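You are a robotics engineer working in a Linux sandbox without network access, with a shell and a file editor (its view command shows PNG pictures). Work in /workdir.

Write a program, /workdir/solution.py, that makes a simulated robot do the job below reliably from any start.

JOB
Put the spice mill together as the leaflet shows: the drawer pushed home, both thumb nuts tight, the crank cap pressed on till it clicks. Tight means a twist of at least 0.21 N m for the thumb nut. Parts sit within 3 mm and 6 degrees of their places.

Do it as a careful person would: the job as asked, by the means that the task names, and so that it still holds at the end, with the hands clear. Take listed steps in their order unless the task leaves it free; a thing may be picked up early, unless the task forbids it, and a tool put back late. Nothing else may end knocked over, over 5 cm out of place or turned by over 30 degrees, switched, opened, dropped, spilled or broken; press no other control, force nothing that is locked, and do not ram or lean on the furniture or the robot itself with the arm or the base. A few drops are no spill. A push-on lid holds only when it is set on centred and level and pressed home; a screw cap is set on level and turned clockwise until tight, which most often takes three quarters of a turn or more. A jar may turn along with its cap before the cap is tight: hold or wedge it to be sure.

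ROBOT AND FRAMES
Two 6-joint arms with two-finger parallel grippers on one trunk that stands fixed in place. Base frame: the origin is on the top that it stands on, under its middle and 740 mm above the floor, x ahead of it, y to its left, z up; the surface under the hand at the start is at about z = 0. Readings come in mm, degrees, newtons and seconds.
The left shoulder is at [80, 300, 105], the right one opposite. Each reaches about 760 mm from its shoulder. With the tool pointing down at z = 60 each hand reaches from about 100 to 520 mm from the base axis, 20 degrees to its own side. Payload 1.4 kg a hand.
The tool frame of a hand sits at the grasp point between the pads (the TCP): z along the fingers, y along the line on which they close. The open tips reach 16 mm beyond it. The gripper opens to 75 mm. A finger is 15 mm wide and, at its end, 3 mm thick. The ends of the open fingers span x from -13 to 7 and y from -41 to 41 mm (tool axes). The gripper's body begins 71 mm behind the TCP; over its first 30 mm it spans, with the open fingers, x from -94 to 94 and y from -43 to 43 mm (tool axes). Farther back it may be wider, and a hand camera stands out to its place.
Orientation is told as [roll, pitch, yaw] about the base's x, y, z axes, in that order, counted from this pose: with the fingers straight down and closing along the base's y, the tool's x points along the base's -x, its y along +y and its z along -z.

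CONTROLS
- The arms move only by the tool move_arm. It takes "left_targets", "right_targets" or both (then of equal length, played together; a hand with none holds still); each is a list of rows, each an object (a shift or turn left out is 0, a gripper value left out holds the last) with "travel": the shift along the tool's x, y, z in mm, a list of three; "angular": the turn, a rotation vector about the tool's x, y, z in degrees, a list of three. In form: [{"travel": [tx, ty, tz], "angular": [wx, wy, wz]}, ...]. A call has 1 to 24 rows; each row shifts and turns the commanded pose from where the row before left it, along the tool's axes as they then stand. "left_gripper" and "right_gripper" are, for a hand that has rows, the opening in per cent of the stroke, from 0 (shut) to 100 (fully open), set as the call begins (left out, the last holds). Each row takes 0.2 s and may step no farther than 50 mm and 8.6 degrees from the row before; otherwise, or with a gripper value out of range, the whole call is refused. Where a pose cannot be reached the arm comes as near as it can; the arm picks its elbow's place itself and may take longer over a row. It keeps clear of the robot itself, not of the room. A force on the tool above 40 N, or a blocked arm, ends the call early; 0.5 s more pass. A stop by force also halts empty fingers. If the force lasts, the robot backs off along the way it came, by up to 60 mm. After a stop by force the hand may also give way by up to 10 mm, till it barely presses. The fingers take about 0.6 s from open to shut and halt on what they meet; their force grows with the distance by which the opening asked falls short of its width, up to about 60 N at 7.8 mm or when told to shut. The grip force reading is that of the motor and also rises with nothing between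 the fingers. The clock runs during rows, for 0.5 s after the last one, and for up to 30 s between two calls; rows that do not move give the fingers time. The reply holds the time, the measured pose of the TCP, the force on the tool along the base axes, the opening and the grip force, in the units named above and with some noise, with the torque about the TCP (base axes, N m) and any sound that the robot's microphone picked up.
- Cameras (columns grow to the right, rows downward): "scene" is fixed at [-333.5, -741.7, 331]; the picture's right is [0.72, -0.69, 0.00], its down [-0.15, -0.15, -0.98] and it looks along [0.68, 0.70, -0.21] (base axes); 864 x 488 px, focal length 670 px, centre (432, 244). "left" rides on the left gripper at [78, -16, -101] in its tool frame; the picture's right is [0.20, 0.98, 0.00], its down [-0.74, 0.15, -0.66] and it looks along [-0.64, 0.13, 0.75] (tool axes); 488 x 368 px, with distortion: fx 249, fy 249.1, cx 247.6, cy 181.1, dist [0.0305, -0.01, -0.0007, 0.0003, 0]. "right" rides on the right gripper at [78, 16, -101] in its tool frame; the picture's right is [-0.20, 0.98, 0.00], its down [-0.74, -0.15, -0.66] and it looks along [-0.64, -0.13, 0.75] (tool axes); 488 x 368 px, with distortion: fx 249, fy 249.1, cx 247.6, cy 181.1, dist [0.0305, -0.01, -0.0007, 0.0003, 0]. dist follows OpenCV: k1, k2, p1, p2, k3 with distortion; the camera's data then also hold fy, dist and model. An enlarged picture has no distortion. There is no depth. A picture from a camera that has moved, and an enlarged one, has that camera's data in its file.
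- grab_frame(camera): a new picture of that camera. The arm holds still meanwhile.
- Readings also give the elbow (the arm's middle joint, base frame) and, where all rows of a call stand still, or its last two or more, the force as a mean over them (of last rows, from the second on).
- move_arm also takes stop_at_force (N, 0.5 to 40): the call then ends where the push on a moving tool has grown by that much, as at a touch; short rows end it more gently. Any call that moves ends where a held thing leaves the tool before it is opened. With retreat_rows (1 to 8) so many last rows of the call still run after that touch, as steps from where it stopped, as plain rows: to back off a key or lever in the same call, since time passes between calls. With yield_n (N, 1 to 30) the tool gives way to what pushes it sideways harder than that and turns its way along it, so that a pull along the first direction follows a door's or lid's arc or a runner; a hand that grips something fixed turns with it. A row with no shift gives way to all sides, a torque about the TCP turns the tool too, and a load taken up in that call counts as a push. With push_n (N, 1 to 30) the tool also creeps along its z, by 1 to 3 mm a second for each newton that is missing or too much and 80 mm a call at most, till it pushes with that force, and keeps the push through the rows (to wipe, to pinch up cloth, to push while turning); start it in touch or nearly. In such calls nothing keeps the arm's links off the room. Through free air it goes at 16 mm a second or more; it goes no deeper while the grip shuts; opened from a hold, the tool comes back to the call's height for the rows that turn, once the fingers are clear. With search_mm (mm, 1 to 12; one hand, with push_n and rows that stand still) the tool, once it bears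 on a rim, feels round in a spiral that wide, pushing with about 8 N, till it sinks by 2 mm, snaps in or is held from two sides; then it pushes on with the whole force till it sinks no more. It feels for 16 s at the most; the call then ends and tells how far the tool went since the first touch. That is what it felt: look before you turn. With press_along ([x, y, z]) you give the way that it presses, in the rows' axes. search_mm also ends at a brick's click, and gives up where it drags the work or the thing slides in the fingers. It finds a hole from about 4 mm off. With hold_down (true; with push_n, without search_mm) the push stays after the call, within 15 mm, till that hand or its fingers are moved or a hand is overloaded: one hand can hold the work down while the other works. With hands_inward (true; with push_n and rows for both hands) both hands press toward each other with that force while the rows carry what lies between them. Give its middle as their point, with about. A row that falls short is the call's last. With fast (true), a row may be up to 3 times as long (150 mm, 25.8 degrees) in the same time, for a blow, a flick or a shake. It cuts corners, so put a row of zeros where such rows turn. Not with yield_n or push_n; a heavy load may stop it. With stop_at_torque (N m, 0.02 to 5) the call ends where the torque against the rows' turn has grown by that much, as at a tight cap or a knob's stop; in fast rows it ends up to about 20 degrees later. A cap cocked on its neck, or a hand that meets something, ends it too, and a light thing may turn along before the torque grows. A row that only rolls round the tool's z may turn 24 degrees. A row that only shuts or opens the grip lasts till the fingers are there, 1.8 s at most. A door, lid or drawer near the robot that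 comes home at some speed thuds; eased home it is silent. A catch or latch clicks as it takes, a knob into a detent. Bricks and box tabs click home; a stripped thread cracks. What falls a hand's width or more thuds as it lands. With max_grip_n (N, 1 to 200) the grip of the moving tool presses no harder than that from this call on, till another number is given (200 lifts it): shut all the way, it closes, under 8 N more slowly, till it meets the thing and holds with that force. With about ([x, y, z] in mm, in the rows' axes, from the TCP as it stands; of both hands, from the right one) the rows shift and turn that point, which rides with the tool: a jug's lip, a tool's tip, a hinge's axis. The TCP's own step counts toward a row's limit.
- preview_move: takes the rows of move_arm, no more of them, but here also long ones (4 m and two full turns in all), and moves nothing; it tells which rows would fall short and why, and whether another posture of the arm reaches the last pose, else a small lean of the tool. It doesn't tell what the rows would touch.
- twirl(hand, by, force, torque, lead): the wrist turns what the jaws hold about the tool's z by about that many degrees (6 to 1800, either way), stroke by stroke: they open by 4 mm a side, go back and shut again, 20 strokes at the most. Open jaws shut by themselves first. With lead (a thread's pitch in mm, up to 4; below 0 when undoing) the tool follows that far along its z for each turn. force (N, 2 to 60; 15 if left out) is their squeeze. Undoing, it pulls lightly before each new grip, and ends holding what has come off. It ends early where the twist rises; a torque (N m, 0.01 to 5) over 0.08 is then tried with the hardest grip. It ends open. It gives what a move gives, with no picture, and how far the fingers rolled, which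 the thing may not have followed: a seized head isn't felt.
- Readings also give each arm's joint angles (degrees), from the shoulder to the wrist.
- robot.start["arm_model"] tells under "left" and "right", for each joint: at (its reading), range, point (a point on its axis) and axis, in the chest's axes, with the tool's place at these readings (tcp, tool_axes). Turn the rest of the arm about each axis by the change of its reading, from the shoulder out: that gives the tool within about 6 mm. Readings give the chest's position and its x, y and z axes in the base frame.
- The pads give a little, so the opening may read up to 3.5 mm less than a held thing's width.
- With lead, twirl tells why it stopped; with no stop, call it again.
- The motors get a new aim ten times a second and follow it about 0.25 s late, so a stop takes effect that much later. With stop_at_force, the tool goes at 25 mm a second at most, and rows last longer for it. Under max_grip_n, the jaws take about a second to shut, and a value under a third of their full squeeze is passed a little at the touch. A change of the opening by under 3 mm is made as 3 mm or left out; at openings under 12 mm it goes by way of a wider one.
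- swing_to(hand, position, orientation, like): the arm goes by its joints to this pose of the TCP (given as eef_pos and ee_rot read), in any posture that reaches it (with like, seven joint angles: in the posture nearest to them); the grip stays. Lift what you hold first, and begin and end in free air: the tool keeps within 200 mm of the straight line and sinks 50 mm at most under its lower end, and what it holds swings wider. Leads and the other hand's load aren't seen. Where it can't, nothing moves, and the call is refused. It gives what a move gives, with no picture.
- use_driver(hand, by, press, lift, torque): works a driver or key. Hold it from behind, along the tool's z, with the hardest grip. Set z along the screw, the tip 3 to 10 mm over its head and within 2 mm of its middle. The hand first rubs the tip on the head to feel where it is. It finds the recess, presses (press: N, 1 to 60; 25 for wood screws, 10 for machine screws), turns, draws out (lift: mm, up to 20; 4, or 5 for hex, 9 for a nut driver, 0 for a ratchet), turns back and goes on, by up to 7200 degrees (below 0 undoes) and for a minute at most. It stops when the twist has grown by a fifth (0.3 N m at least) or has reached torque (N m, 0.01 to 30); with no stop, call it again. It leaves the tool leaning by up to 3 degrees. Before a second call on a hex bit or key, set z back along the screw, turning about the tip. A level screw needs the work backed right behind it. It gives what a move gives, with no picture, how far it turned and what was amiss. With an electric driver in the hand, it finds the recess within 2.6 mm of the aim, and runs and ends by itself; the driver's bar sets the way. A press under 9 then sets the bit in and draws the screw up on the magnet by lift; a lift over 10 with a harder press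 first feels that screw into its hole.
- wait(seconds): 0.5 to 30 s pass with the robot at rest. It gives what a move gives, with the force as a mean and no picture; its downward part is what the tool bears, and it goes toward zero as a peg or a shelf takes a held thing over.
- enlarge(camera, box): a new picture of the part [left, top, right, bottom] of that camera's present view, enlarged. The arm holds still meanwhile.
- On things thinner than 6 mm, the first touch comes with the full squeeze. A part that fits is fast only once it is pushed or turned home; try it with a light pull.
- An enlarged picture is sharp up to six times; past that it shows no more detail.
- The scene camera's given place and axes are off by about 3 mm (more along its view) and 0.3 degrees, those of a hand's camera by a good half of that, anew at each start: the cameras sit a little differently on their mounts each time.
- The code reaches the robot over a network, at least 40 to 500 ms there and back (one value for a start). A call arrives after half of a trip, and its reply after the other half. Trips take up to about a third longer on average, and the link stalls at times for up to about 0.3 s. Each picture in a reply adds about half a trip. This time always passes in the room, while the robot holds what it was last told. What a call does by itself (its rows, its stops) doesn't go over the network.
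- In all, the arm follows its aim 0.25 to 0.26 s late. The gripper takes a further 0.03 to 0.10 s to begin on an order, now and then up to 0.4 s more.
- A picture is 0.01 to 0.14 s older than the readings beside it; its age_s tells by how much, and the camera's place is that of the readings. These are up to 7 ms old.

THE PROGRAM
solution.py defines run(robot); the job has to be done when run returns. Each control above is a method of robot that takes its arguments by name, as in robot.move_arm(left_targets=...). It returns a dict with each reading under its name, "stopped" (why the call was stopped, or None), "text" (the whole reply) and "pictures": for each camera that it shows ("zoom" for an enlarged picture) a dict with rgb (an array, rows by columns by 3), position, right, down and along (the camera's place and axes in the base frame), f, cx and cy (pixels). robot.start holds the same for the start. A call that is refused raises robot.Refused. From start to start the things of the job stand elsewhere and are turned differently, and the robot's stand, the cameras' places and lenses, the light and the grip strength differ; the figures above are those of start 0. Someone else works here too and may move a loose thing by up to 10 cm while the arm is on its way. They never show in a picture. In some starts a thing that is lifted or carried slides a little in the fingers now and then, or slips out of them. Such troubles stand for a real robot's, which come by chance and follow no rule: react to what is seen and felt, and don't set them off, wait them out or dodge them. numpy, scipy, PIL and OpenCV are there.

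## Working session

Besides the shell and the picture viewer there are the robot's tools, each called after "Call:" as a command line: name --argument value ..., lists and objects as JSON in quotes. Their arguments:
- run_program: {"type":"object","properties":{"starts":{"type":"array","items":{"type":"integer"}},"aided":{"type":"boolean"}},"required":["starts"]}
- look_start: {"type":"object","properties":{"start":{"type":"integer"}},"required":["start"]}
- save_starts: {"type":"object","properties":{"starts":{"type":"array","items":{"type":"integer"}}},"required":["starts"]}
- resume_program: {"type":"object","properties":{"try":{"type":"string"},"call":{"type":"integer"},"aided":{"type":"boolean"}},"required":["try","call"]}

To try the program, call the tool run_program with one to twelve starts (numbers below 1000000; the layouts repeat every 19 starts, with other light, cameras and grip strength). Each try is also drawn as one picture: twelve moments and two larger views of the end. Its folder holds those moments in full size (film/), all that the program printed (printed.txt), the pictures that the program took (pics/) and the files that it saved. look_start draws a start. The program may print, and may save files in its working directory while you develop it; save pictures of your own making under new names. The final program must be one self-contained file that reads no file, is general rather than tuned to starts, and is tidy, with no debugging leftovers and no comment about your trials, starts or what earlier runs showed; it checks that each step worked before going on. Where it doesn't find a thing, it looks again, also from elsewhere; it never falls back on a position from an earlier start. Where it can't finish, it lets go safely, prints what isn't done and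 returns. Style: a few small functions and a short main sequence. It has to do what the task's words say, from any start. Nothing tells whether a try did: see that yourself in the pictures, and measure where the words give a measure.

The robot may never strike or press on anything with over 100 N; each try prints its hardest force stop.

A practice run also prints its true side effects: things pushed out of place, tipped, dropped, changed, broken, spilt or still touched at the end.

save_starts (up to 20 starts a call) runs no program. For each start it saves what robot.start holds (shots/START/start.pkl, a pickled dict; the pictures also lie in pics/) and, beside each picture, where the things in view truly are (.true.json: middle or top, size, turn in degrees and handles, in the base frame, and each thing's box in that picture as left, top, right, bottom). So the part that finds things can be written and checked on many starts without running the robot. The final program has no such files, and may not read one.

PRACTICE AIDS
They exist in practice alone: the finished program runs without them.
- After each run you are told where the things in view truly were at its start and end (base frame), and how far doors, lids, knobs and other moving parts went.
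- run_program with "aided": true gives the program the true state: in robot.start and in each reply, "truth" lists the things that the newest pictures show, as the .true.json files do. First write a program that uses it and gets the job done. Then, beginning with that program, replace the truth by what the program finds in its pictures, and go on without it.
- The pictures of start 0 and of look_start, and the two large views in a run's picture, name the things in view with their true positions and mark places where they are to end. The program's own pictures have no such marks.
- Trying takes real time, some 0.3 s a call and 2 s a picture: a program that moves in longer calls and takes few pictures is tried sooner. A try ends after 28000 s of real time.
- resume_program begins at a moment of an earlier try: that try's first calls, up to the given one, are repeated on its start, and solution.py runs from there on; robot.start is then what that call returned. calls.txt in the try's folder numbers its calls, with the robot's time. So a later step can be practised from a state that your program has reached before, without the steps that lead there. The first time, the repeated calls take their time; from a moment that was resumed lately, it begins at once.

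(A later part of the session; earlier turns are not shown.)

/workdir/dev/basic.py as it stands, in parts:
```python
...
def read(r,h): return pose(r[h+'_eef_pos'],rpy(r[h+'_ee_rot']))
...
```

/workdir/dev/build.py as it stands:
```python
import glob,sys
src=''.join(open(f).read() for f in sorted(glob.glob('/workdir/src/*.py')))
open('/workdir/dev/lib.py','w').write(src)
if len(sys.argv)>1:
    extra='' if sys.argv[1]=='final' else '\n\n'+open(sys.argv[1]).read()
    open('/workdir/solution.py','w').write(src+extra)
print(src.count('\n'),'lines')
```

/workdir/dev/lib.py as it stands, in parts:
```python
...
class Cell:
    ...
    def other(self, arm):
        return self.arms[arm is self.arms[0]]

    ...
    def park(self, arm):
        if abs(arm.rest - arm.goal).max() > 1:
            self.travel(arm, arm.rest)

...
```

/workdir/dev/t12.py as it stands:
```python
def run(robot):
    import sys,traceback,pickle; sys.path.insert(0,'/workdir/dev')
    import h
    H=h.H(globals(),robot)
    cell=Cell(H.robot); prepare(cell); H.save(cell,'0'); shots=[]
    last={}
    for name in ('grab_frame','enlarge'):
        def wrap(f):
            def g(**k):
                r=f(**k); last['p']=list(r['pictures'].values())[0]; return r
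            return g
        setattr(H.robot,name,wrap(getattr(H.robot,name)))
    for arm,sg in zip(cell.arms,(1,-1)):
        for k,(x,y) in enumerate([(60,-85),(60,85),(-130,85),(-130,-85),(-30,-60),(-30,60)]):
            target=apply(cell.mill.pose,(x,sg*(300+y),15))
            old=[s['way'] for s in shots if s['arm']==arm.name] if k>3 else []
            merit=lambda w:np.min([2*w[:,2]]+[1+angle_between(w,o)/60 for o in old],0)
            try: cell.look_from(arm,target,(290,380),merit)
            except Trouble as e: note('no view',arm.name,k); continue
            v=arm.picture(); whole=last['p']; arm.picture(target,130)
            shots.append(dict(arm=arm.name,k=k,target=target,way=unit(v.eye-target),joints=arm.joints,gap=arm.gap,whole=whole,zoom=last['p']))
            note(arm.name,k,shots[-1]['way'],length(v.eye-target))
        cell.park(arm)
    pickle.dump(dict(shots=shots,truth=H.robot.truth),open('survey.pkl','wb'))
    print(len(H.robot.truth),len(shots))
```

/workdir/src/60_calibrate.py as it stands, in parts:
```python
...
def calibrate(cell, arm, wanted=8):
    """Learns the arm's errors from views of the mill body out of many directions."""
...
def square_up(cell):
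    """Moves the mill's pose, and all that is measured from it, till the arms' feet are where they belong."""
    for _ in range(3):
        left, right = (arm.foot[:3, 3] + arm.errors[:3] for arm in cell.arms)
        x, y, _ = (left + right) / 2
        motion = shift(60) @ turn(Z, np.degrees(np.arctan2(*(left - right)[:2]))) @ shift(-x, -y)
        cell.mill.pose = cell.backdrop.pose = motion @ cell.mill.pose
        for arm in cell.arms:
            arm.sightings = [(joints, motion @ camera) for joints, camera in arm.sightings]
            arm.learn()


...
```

Call:
run_program --starts '[0,1,2,3,4,5,6,7,8,9]' --aided true

```text
start 0: the program ran to its end; ended at 144 s after 79 calls; force stops 0; side effects: none; picture: runs/031_start0/film.png
truly, at the start (base frame, mm): spice drawer middle [300.0, 372.0, 35.0], turned 169.0 degrees; brass bush middle [233.0, 240.0, 22.0], turned -90.0 degrees; burr shaft middle [426.0, 266.0, 78.0], turned -151.0 degrees; ring burr middle [422.0, 388.0, 31.0], turned -109.0 degrees; copper hopper middle [312.0, 236.0, 36.0], turned -38.0 degrees; black pillar middle [402.0, -310.0, 48.0], turned -89.0 degrees; black pillar middle [402.0, -370.0, 48.0], turned -89.0 degrees; bridge bar middle [201.0, -263.0, 24.0], turned -89.0 degrees; white spacer middle [362.0, -148.0, 9.0], turned -163.0 degrees; red grind ring middle [179.0, -377.0, 17.0], turned -174.0 degrees; mill crank middle [336.0, -251.0, 41.0], turned -89.0 degrees; thumb nut middle [314.0, -173.0, 19.0], turned 163.0 degrees; thumb nut middle [305.0, -379.0, 19.0], turned -165.0 degrees; red crank cap middle [377.0, -223.0, 21.0], turned -68.0 degrees; cream burr board middle [323.0, 310.0, 14.0], turned -90.0 degrees; cream parts board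 middle [301.0, -291.0, 13.0], turned -89.0 degrees
truly, at the end (base frame, mm): spice drawer middle [300.0, 372.0, 35.0], turned 169.0 degrees; brass bush middle [233.0, 240.0, 22.0], turned -90.0 degrees; burr shaft middle [426.0, 266.0, 78.0], turned -151.0 degrees; ring burr middle [422.0, 388.0, 31.0], turned -109.0 degrees; copper hopper middle [312.0, 236.0, 36.0], turned -38.0 degrees; black pillar middle [402.0, -310.0, 48.0], turned -89.0 degrees; black pillar middle [402.0, -370.0, 48.0], turned -89.0 degrees; bridge bar middle [201.0, -263.0, 24.0], turned -89.0 degrees; white spacer middle [362.0, -148.0, 9.0], turned -163.0 degrees; red grind ring middle [179.0, -377.0, 17.0], turned -174.0 degrees; mill crank middle [336.0, -251.0, 41.0], turned -89.0 degrees; thumb nut middle [314.0, -173.0, 19.0], turned 163.0 degrees; thumb nut middle [305.0, -379.0, 19.0], turned -165.0 degrees; red crank cap middle [377.0, -223.0, 21.0], turned -68.0 degrees; cream burr board middle [323.0, 310.0, 14.0], turned -90.0 degrees; cream parts board middle [301.0, -291.0, 13.0], turned -89.0 degrees
18 11

start 1: the program ran to its end; ended at 175 s after 77 calls; force stops 0; side effects: none; picture: runs/031_start1/film.png
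truly, at the start (base frame, mm): spice drawer middle [283.0, 467.0, 35.0], turned -16.0 degrees; brass bush middle [227.0, 275.0, 11.0], turned 174.0 degrees; burr shaft middle [409.0, 386.0, 78.0], turned -149.0 degrees; ring burr middle [396.0, 544.0, 29.0], turned 68.0 degrees; copper hopper middle [323.0, 350.0, 36.0], turned -90.0 degrees; black pillar middle [423.0, -210.0, 48.0], turned -90.0 degrees; black pillar middle [423.0, -270.0, 48.0], turned -90.0 degrees; bridge bar middle [223.0, -160.0, 24.0], turned -90.0 degrees; white spacer middle [349.0, -288.0, 19.0], turned 172.0 degrees; red grind ring middle [117.0, -178.0, 5.0], turned 123.0 degrees; mill crank middle [358.0, -150.0, 41.0], turned -90.0 degrees; thumb nut middle [358.0, -61.0, 13.0], turned -162.0 degrees; thumb nut middle [364.0, -247.0, 19.0], turned 87.0 degrees; red crank cap middle [312.0, -100.0, 21.0], turned 148.0 degrees; cream parts board middle [323.0, -190.0, 13.0], turned -90.0 degrees; cream burr board middle [323.0, 410.0, 14.0], turned -90.0 degrees
truly, at the end (base frame, mm): spice drawer middle [283.0, 467.0, 35.0], turned -16.0 degrees; brass bush middle [227.0, 275.0, 11.0], turned 174.0 degrees; burr shaft middle [409.0, 386.0, 78.0], turned -149.0 degrees; ring burr middle [396.0, 544.0, 29.0], turned 68.0 degrees; copper hopper middle [323.0, 350.0, 36.0], turned -90.0 degrees; black pillar middle [423.0, -210.0, 48.0], turned -90.0 degrees; black pillar middle [423.0, -270.0, 48.0], turned -90.0 degrees; bridge bar middle [223.0, -160.0, 24.0], turned -90.0 degrees; white spacer middle [349.0, -288.0, 19.0], turned 172.0 degrees; red grind ring middle [117.0, -178.0, 5.0], turned 123.0 degrees; mill crank middle [358.0, -150.0, 41.0], turned -90.0 degrees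; thumb nut middle [358.0, -61.0, 13.0], turned -162.0 degrees; thumb nut middle [364.0, -247.0, 19.0], turned 87.0 degrees; red crank cap middle [312.0, -100.0, 21.0], turned 148.0 degrees; cream burr board middle [323.0, 410.0, 14.0], turned -90.0 degrees; cream parts board middle [323.0, -190.0, 13.0], turned -90.0 degrees
18 10

start 2: the program ran to its end; ended at 173 s after 81 calls; force stops 0; side effects: none; picture: runs/031_start2/film.png
truly, at the start (base frame, mm): spice drawer middle [259.0, 404.0, 35.0], turned 86.0 degrees; burr shaft middle [374.0, 403.0, 78.0], turned -46.0 degrees; ring burr middle [409.0, 537.0, 30.0], turned 130.0 degrees; copper hopper middle [403.0, 278.0, 33.0], turned 9.0 degrees; black pillar middle [470.0, -186.0, 48.0], turned -89.0 degrees; black pillar middle [471.0, -246.0, 48.0], turned -89.0 degrees; bridge bar middle [269.0, -139.0, 24.0], turned -89.0 degrees; white spacer middle [478.0, -283.0, 19.0], turned 52.0 degrees; red grind ring middle [220.0, -182.0, 14.0], turned 155.0 degrees; mill crank middle [404.0, -127.0, 41.0], turned -89.0 degrees; thumb nut middle [343.0, -205.0, 19.0], turned 77.0 degrees; thumb nut middle [407.0, -262.0, 19.0], turned 121.0 degrees; red crank cap middle [386.0, -203.0, 21.0], turned -121.0 degrees; cream burr board middle [373.0, 410.0, 14.0], turned -90.0 degrees; cream parts board middle [370.0, -167.0, 13.0], turned -89.0 degrees; mill body middle [371.0, 110.0, 87.0], turned -90.0 degrees
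truly, at the end (base frame, mm): spice drawer middle [259.0, 404.0, 35.0], turned 86.0 degrees; burr shaft middle [374.0, 403.0, 78.0], turned -46.0 degrees; ring burr middle [409.0, 537.0, 30.0], turned 130.0 degrees; copper hopper middle [403.0, 278.0, 33.0], turned 9.0 degrees; black pillar middle [470.0, -186.0, 48.0], turned -89.0 degrees; black pillar middle [471.0, -246.0, 48.0], turned -89.0 degrees; bridge bar middle [269.0, -139.0, 24.0], turned -89.0 degrees; white spacer middle [478.0, -283.0, 19.0], turned 52.0 degrees; red grind ring middle [220.0, -182.0, 14.0], turned 155.0 degrees; mill crank middle [404.0, -127.0, 41.0], turned -89.0 degrees; thumb nut middle [343.0, -205.0, 19.0], turned 77.0 degrees; thumb nut middle [407.0, -262.0, 19.0], turned 121.0 degrees; red crank cap middle [386.0, -203.0, 21.0], turned -121.0 degrees; cream burr board middle [373.0, 410.0, 14.0], turned -90.0 degrees; cream parts board middle [370.0, -167.0, 13.0], turned -89.0 degrees; mill body middle [371.0, 110.0, 87.0], turned -90.0 degrees
18 12

start 3: the program ran to its end; ended at 153 s after 82 calls; force stops 0; side effects: none; picture: runs/031_start3/film.png
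truly, at the start (base frame, mm): spice drawer middle [311.0, 249.0, 35.0], turned -173.0 degrees; brass bush middle [244.0, 164.0, 21.0], turned 32.0 degrees; burr shaft middle [504.0, 207.0, 78.0], turned 145.0 degrees; ring burr middle [454.0, 339.0, 31.0], turned 116.0 degrees; copper hopper middle [358.0, 142.0, 36.0], turned 109.0 degrees; black pillar middle [465.0, -374.0, 48.0], turned -90.0 degrees; black pillar middle [465.0, -434.0, 48.0], turned -90.0 degrees; bridge bar middle [265.0, -325.0, 24.0], turned -90.0 degrees; white spacer middle [365.0, -446.0, 19.0], turned 159.0 degrees; red grind ring middle [216.0, -303.0, 15.0], turned -52.0 degrees; mill crank middle [400.0, -314.0, 41.0], turned -90.0 degrees; thumb nut middle [479.0, -247.0, 19.0], turned 161.0 degrees; thumb nut middle [447.0, -298.0, 19.0], turned -18.0 degrees; red crank cap middle [308.0, -456.0, 21.0], turned 112.0 degrees; cream burr board middle [368.0, 251.0, 14.0], turned -87.0 degrees; cream parts board middle [365.0, -355.0, 13.0], turned -90.0 degrees
truly, at the end (base frame, mm): spice drawer middle [311.0, 249.0, 35.0], turned -173.0 degrees; brass bush middle [244.0, 164.0, 21.0], turned 32.0 degrees; burr shaft middle [504.0, 207.0, 78.0], turned 145.0 degrees; ring burr middle [454.0, 339.0, 31.0], turned 116.0 degrees; copper hopper middle [358.0, 142.0, 36.0], turned 109.0 degrees; black pillar middle [465.0, -374.0, 48.0], turned -90.0 degrees; black pillar middle [465.0, -434.0, 48.0], turned -90.0 degrees; bridge bar middle [265.0, -325.0, 24.0], turned -90.0 degrees; white spacer middle [365.0, -446.0, 19.0], turned 159.0 degrees; red grind ring middle [216.0, -303.0, 15.0], turned -52.0 degrees; mill crank middle [400.0, -314.0, 41.0], turned -90.0 degrees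; thumb nut middle [479.0, -247.0, 19.0], turned 161.0 degrees; thumb nut middle [447.0, -298.0, 19.0], turned -18.0 degrees; red crank cap middle [308.0, -456.0, 21.0], turned 112.0 degrees; cream parts board middle [365.0, -355.0, 13.0], turned -90.0 degrees; cream burr board middle [368.0, 251.0, 14.0], turned -87.0 degrees
18 12

start 4: the program ran to its end; ended at 137 s after 82 calls; force stops 0; side effects: none; picture: runs/031_start4/film.png
truly, at the start (base frame, mm): spice drawer middle [243.0, 359.0, 35.0], turned -159.0 degrees; brass bush middle [209.0, 224.0, 9.0], turned -64.0 degrees; burr shaft middle [499.0, 265.0, 78.0], turned -157.0 degrees; ring burr middle [480.0, 366.0, 31.0], turned -146.0 degrees; copper hopper middle [493.0, 197.0, 36.0], turned 156.0 degrees; black pillar middle [473.0, -310.0, 48.0], turned -90.0 degrees; black pillar middle [473.0, -370.0, 48.0], turned -90.0 degrees; bridge bar middle [273.0, -260.0, 24.0], turned -90.0 degrees; white spacer middle [326.0, -274.0, 19.0], turned 159.0 degrees; red grind ring middle [196.0, -417.0, 5.0], turned -156.0 degrees; mill crank middle [408.0, -250.0, 41.0], turned -90.0 degrees; thumb nut middle [495.0, -419.0, 13.0], turned -170.0 degrees; thumb nut middle [427.0, -325.0, 19.0], turned -168.0 degrees; red crank cap middle [341.0, -172.0, 21.0], turned -168.0 degrees; cream burr board middle [372.0, 311.0, 14.0], turned -92.0 degrees; cream parts board middle [373.0, -290.0, 13.0], turned -90.0 degrees
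truly, at the end (base frame, mm): spice drawer middle [243.0, 359.0, 35.0], turned -159.0 degrees; brass bush middle [209.0, 224.0, 9.0], turned -64.0 degrees; ring burr middle [480.0, 366.0, 31.0], turned -146.0 degrees; black pillar middle [473.0, -310.0, 48.0], turned -90.0 degrees; black pillar middle [473.0, -370.0, 48.0], turned -90.0 degrees; bridge bar middle [273.0, -260.0, 24.0], turned -90.0 degrees; white spacer middle [326.0, -274.0, 19.0], turned 159.0 degrees; red grind ring middle [196.0, -417.0, 5.0], turned -156.0 degrees; mill crank middle [408.0, -250.0, 41.0], turned -90.0 degrees; thumb nut middle [495.0, -419.0, 13.0], turned -170.0 degrees; thumb nut middle [427.0, -325.0, 19.0], turned -168.0 degrees; red crank cap middle [341.0, -172.0, 21.0], turned -168.0 degrees; cream burr board middle [372.0, 311.0, 14.0], turned -92.0 degrees; cream parts board middle [373.0, -290.0, 13.0], turned -90.0 degrees
18 12

start 5: the program ran to its end; ended at 143 s after 81 calls; force stops 0; side effects: none; picture: runs/031_start5/film.png
truly, at the start (base frame, mm): spice drawer middle [328.0, 474.0, 35.0], turned 111.0 degrees; brass bush middle [229.0, 304.0, 21.0], turned -174.0 degrees; burr shaft middle [434.0, 283.0, 66.0], turned 95.0 degrees; ring burr middle [507.0, 445.0, 31.0], turned -115.0 degrees; copper hopper middle [373.0, 350.0, 36.0], turned -90.0 degrees; black pillar middle [473.0, -210.0, 48.0], turned -90.0 degrees; black pillar middle [473.0, -270.0, 48.0], turned -90.0 degrees; white spacer middle [511.0, -261.0, 19.0], turned -178.0 degrees; red grind ring middle [175.0, -165.0, 5.0], turned 48.0 degrees; mill crank middle [408.0, -150.0, 41.0], turned -90.0 degrees; thumb nut middle [467.0, -87.0, 19.0],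 turned -99.0 degrees; thumb nut middle [461.0, -148.0, 19.0], turned -137.0 degrees; red crank cap middle [368.0, -106.0, 21.0], turned 84.0 degrees; cream parts board middle [373.0, -190.0, 13.0], turned -90.0 degrees; cream burr board middle [373.0, 410.0, 14.0], turned -90.0 degrees; mill body middle [371.0, 110.0, 87.0], turned -90.0 degrees
truly, at the end (base frame, mm): spice drawer middle [328.0, 474.0, 35.0], turned 111.0 degrees; brass bush middle [229.0, 304.0, 21.0], turned -174.0 degrees; burr shaft middle [434.0, 283.0, 66.0], turned 95.0 degrees; ring burr middle [507.0, 445.0, 31.0], turned -115.0 degrees; copper hopper middle [373.0, 350.0, 36.0], turned -90.0 degrees; black pillar middle [473.0, -210.0, 48.0], turned -90.0 degrees; black pillar middle [473.0, -270.0, 48.0], turned -90.0 degrees; bridge bar middle [273.0, -160.0, 24.0], turned -90.0 degrees; white spacer middle [511.0, -261.0, 19.0], turned -178.0 degrees; mill crank middle [408.0, -150.0, 41.0], turned -90.0 degrees; thumb nut middle [467.0, -87.0, 19.0], turned -99.0 degrees; thumb nut middle [461.0, -148.0, 19.0], turned -137.0 degrees; red crank cap middle [368.0, -106.0, 21.0], turned 84.0 degrees; cream burr board middle [373.0, 410.0, 14.0], turned -90.0 degrees; cream parts board middle [373.0, -190.0, 13.0], turned -90.0 degrees; mill body middle [371.0, 110.0, 87.0], turned -90.0 degrees
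18 12

start 6: the program ran to its end; ended at 178 s after 81 calls; force stops 0; side effects: none; picture: runs/031_start6/film.png
truly, at the start (base frame, mm): spice drawer middle [332.0, 373.0, 35.0], turned 144.0 degrees; brass bush middle [239.0, 227.0, 21.0], turned -87.0 degrees; burr shaft middle [504.0, 197.0, 78.0], turned 128.0 degrees; ring burr middle [495.0, 405.0, 31.0], turned 59.0 degrees; copper hopper middle [375.0, 175.0, 32.0], turned 115.0 degrees; black pillar middle [466.0, -303.0, 48.0], turned -88.0 degrees; black pillar middle [468.0, -363.0, 48.0], turned -88.0 degrees; bridge bar middle [264.0, -261.0, 24.0], turned -88.0 degrees; white spacer middle [323.0, -383.0, 19.0], turned -21.0 degrees; red grind ring middle [172.0, -241.0, 5.0], turned 170.0 degrees; mill crank middle [398.0, -246.0, 41.0], turned -88.0 degrees; thumb nut middle [408.0, -385.0, 19.0], turned 72.0 degrees; thumb nut middle [503.0, -170.0, 19.0], turned 83.0 degrees; red crank cap middle [355.0, -306.0, 21.0], turned 75.0 degrees; cream burr board middle [373.0, 310.0, 14.0], turned -90.0 degrees; cream parts board middle [365.0, -287.0, 13.0], turned -88.0 degrees
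truly, at the end (base frame, mm): spice drawer middle [332.0, 373.0, 35.0], turned 144.0 degrees; brass bush middle [239.0, 227.0, 21.0], turned -87.0 degrees; burr shaft middle [504.0, 197.0, 78.0], turned 128.0 degrees; ring burr middle [495.0, 405.0, 31.0], turned 59.0 degrees; copper hopper middle [375.0, 175.0, 32.0], turned 115.0 degrees; black pillar middle [466.0, -303.0, 48.0], turned -88.0 degrees; black pillar middle [468.0, -363.0, 48.0], turned -88.0 degrees; bridge bar middle [264.0, -261.0, 24.0], turned -88.0 degrees; white spacer middle [323.0, -383.0, 19.0], turned -21.0 degrees; red grind ring middle [172.0, -241.0, 5.0], turned 170.0 degrees; mill crank middle [398.0, -246.0, 41.0], turned -88.0 degrees; thumb nut middle [408.0, -385.0, 19.0], turned 72.0 degrees; thumb nut middle [503.0, -170.0, 19.0], turned 83.0 degrees; red crank cap middle [355.0, -306.0, 21.0], turned 75.0 degrees; cream burr board middle [373.0, 310.0, 14.0], turned -90.0 degrees; cream parts board middle [365.0, -287.0, 13.0], turned -88.0 degrees
18 12

start 7: the program ran to its end; ended at 136 s after 81 calls; force stops 0; side effects: none; picture: runs/031_start7/film.png
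truly, at the start (base frame, mm): spice drawer middle [264.0, 361.0, 35.0], turned 63.0 degrees; brass bush middle [206.0, 259.0, 9.0], turned 141.0 degrees; burr shaft middle [477.0, 199.0, 78.0], turned -149.0 degrees; ring burr middle [443.0, 416.0, 31.0], turned 100.0 degrees; copper hopper middle [405.0, 211.0, 36.0], turned -174.0 degrees; black pillar middle [481.0, -309.0, 48.0], turned -90.0 degrees; black pillar middle [481.0, -369.0, 48.0], turned -90.0 degrees; bridge bar middle [281.0, -259.0, 24.0], turned -90.0 degrees; white spacer middle [444.0, -352.0, 19.0], turned -127.0 degrees; red grind ring middle [232.0, -301.0, 14.0], turned -24.0 degrees; mill crank middle [416.0, -249.0, 41.0], turned -90.0 degrees; thumb nut middle [498.0, -420.0, 10.0], turned -9.0 degrees; thumb nut middle [365.0, -221.0, 19.0], turned 157.0 degrees; red crank cap middle [393.0, -111.0, 10.0], turned 162.0 degrees; cream parts board middle [381.0, -289.0, 13.0], turned -90.0 degrees; cream burr board middle [370.0, 316.0, 14.0], turned -93.0 degrees
truly, at the end (base frame, mm): spice drawer middle [264.0, 361.0, 35.0], turned 63.0 degrees; brass bush middle [206.0, 259.0, 9.0], turned 141.0 degrees; burr shaft middle [477.0, 199.0, 78.0], turned -149.0 degrees; ring burr middle [443.0, 416.0, 31.0], turned 100.0 degrees; copper hopper middle [405.0, 211.0, 36.0], turned -174.0 degrees; black pillar middle [481.0, -309.0, 48.0], turned -90.0 degrees; black pillar middle [481.0, -369.0, 48.0], turned -90.0 degrees; bridge bar middle [281.0, -259.0, 24.0], turned -90.0 degrees; white spacer middle [444.0, -352.0, 19.0], turned -127.0 degrees; red grind ring middle [232.0, -301.0, 14.0], turned -24.0 degrees; mill crank middle [416.0, -249.0, 41.0], turned -90.0 degrees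; thumb nut middle [498.0, -420.0, 10.0], turned -9.0 degrees; thumb nut middle [365.0, -221.0, 19.0], turned 157.0 degrees; red crank cap middle [393.0, -111.0, 10.0], turned 162.0 degrees; cream burr board middle [370.0, 316.0, 14.0], turned -93.0 degrees; cream parts board middle [381.0, -289.0, 13.0], turned -90.0 degrees
18 12

start 8: the program crashed; ended at 22 s after 11 calls; force stops 0; side effects: none; picture: runs/031_start8/film.png
truly, at the start (base frame, mm): spice drawer middle [257.0, 170.0, 35.0], turned -79.0 degrees; brass bush middle [210.0, -37.0, 9.0], turned 72.0 degrees; burr shaft middle [507.0, 0.0, 78.0], turned -19.0 degrees; ring burr middle [483.0, 241.0, 28.0], turned -158.0 degrees; copper hopper middle [377.0, 167.0, 36.0], turned 94.0 degrees; black pillar middle [473.0, -510.0, 48.0], turned -90.0 degrees; black pillar middle [473.0, -570.0, 48.0], turned -90.0 degrees; bridge bar middle [273.0, -460.0, 24.0], turned -90.0 degrees; white spacer middle [420.0, -580.0, 19.0], turned 27.0 degrees; red grind ring middle [166.0, -594.0, 5.0], turned -82.0 degrees; mill crank middle [408.0, -450.0, 41.0], turned -90.0 degrees; thumb nut middle [350.0, -409.0, 19.0], turned 67.0 degrees; thumb nut middle [339.0, -501.0, 19.0], turned 138.0 degrees; red crank cap middle [508.0, -562.0, 21.0], turned -64.0 degrees; cream burr board middle [373.0, 110.0, 14.0], turned -90.0 degrees; cream parts board middle [373.0, -490.0, 13.0], turned -90.0 degrees
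truly, at the end (base frame, mm): spice drawer middle [257.0, 170.0, 35.0], turned -79.0 degrees; brass bush middle [210.0, -37.0, 9.0], turned 72.0 degrees; burr shaft middle [507.0, 0.0, 78.0], turned -19.0 degrees; ring burr middle [483.0, 241.0, 28.0], turned -158.0 degrees; copper hopper middle [377.0, 167.0, 36.0], turned 94.0 degrees; black pillar middle [473.0, -510.0, 48.0], turned -90.0 degrees; black pillar middle [473.0, -570.0, 48.0], turned -90.0 degrees; bridge bar middle [273.0, -460.0, 24.0], turned -90.0 degrees; white spacer middle [420.0, -580.0, 19.0], turned 27.0 degrees; red grind ring middle [166.0, -594.0, 5.0], turned -82.0 degrees; mill crank middle [408.0, -450.0, 41.0], turned -90.0 degrees; thumb nut middle [350.0, -409.0, 19.0], turned 67.0 degrees; thumb nut middle [339.0, -501.0, 19.0], turned 138.0 degrees; red crank cap middle [508.0, -562.0, 21.0], turned -64.0 degrees; cream burr board middle [373.0, 110.0, 14.0], turned -90.0 degrees; mill body middle [371.0, -190.0, 87.0], turned -90.0 degrees
Traceback (most recent call last):
  File "solution.py", line 1191, in run
    cell=Cell(H.robot); prepare(cell); H.save(cell,'0'); shots=[]
                        ~~~~~~~^^^^^^
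  File "solution.py", line 926, in prepare
    calibrate(cell, arm)
    ~~~~~~~~~^^^^^^^^^^^
  File "solution.py", line 897, in calibrate
    cell.look_from(arm, middle, (230, 330) if known else (290, 380), novelty, spare=12 if known else 25)
    ~~~~~~~~~~~~~~^^^^^^^^^^^^^^^^^^^^^^^^^^^^^^^^^^^^^^^^^^^^^^^^^^^^^^^^^^^^^^^^^^^^^^^^^^^^^^^^^^^^^^
  File "solution.py", line 826, in look_from
    raise Trouble(f"the {arm.name} arm finds no place to look from")
<run_path>.Trouble: the left arm finds no place to look from

start 9: the program crashed; ended at 67 s after 31 calls; force stops 0; side effects: none; picture: runs/031_start9/film.png
truly, at the start (base frame, mm): spice drawer middle [319.0, 158.0, 35.0], turned 57.0 degrees; brass bush middle [250.0, -14.0, 21.0], turned 149.0 degrees; burr shaft middle [473.0, -1.0, 78.0], turned -140.0 degrees; ring burr middle [467.0, 151.0, 31.0], turned -89.0 degrees; copper hopper middle [389.0, 3.0, 36.0], turned 82.0 degrees; black pillar middle [473.0, -510.0, 48.0], turned -90.0 degrees; black pillar middle [473.0, -570.0, 48.0], turned -90.0 degrees; bridge bar middle [273.0, -460.0, 24.0], turned -90.0 degrees; white spacer middle [512.0, -648.0, 7.0], turned -104.0 degrees; red grind ring middle [207.0, -639.0, 5.0], turned -2.0 degrees; mill crank middle [408.0, -450.0, 41.0], turned -90.0 degrees; thumb nut middle [462.0, -359.0, 10.0], turned -102.0 degrees; thumb nut middle [353.0, -566.0, 19.0], turned 172.0 degrees; red crank cap middle [506.0, -545.0, 21.0], turned -72.0 degrees; cream burr board middle [377.0, 105.0, 14.0], turned -89.0 degrees; cream parts board middle [373.0, -490.0, 13.0], turned -90.0 degrees
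truly, at the end (base frame, mm): spice drawer middle [319.0, 158.0, 35.0], turned 57.0 degrees; brass bush middle [250.0, -14.0, 21.0], turned 149.0 degrees; burr shaft middle [473.0, -1.0, 78.0], turned -140.0 degrees; ring burr middle [467.0, 151.0, 31.0], turned -89.0 degrees; copper hopper middle [389.0, 3.0, 36.0], turned 82.0 degrees; black pillar middle [473.0, -510.0, 48.0], turned -90.0 degrees; black pillar middle [473.0, -570.0, 48.0], turned -90.0 degrees; bridge bar middle [273.0, -460.0, 24.0], turned -90.0 degrees; mill crank middle [408.0, -450.0, 41.0], turned -90.0 degrees; thumb nut middle [462.0, -359.0, 10.0], turned -102.0 degrees; thumb nut middle [353.0, -566.0, 19.0], turned 172.0 degrees; red crank cap middle [506.0, -545.0, 21.0], turned -72.0 degrees; mill body middle [371.0, -190.0, 87.0], turned -90.0 degrees; cream burr board middle [377.0, 105.0, 14.0], turned -89.0 degrees; mill leaflet middle [643.0, -182.0, 133.0], turned -89.0 degrees; cream parts board middle [373.0, -490.0, 13.0], turned -90.0 degrees
Traceback (most recent call last):
  File "solution.py", line 1191, in run
    cell=Cell(H.robot); prepare(cell); H.save(cell,'0'); shots=[]
                        ~~~~~~~^^^^^^
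  File "solution.py", line 927, in prepare
    cell.park(arm)
    ~~~~~~~~~^^^^^
  File "solution.py", line 799, in park
    self.travel(arm, arm.rest)
    ~~~~~~~~~~~^^^^^^^^^^^^^^^
  File "solution.py", line 795, in travel
    arm.glide(*self.route(arm, goal), pace=0.8 if arm.load else 1.0)
               ~~~~~~~~~~^^^^^^^^^^^
  File "solution.py", line 792, in route
    raise Trouble(f"the {arm.name} arm finds no clear way")
<run_path>.Trouble: the left arm finds no clear way
```

```bash
cd /workdir && python3 - <<'EOF'
import re
p='src/60_calibrate.py'; s=open(p).read()
s=s.replace("""    for arm in cell.arms:
        calibrate(cell, arm)
        cell.park(arm)
    square_up(cell)""","""    for arm in cell.arms:
        cell.park(cell.other(arm))
        calibrate(cell, arm)
    square_up(cell)""")
open(p,'w').write(s)
p='dev/t12.py'; s=open(p).read()
s=s.replace("    for arm,sg in zip(cell.arms,(1,-1)):\n","    for arm,sg in zip(cell.arms,(1,-1)):\n        cell.park(cell.other(arm))\n").replace("        cell.park(arm)\n","")
open(p,'w').write(s)
EOF
python3 dev/build.py dev/t12.py; cat runs/031_start[01]/notes.txt
```

```text
1184 lines
43 == saved 0 cpu 11 real 114 clock 53.80
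46 left 0 [-0.3 -0.  1. ] 320.71
49 left 1 [-0. -0.2 1. ] 292.19
52 left 2 [ 0.3 -0.2 0.9] 293.52
52 no view left 3
55 left 4 [-0.1 0.3 1. ] 317.84
58 left 5 [-0.4 -0.5 0.8] 358.97
62 right 0 [-0.3 0.1 0.9] 304.54
65 right 1 [-0.1 0.1 1. ] 334.44
68 right 2 [ 0.2 -0.  1. ] 292.39
72 right 3 [-0.5 0.  0.9] 291.69
75 right 4 [-0.7 -0.1 0.7] 361.95
78 right 5 [-0.3 0.5 0.8] 302.08
44 == saved 0 cpu 14 real 133 clock 66.30
47 left 0 [-0.2 -0.1 1. ] 291.64
50 left 1 [-0.1 0.  1. ] 294.17
53 left 2 [-0.1 0.  1. ] 294.48
53 no view left 3
57 left 4 [-0.7 -0.  0.8] 315.37
60 left 5 [-0.4 -0.5 0.8] 328.12
64 right 0 [-0.2 -0.1 1. ] 326.27
67 right 1 [-0. -0. 1.] 292.62
67 no view right 2
70 right 3 [-0.1 -0.1 1. ] 302.24
73 right 4 [-0.4 0.5 0.8] 306.80
76 right 5 [-0.6 0.2 0.7] 368.41
```

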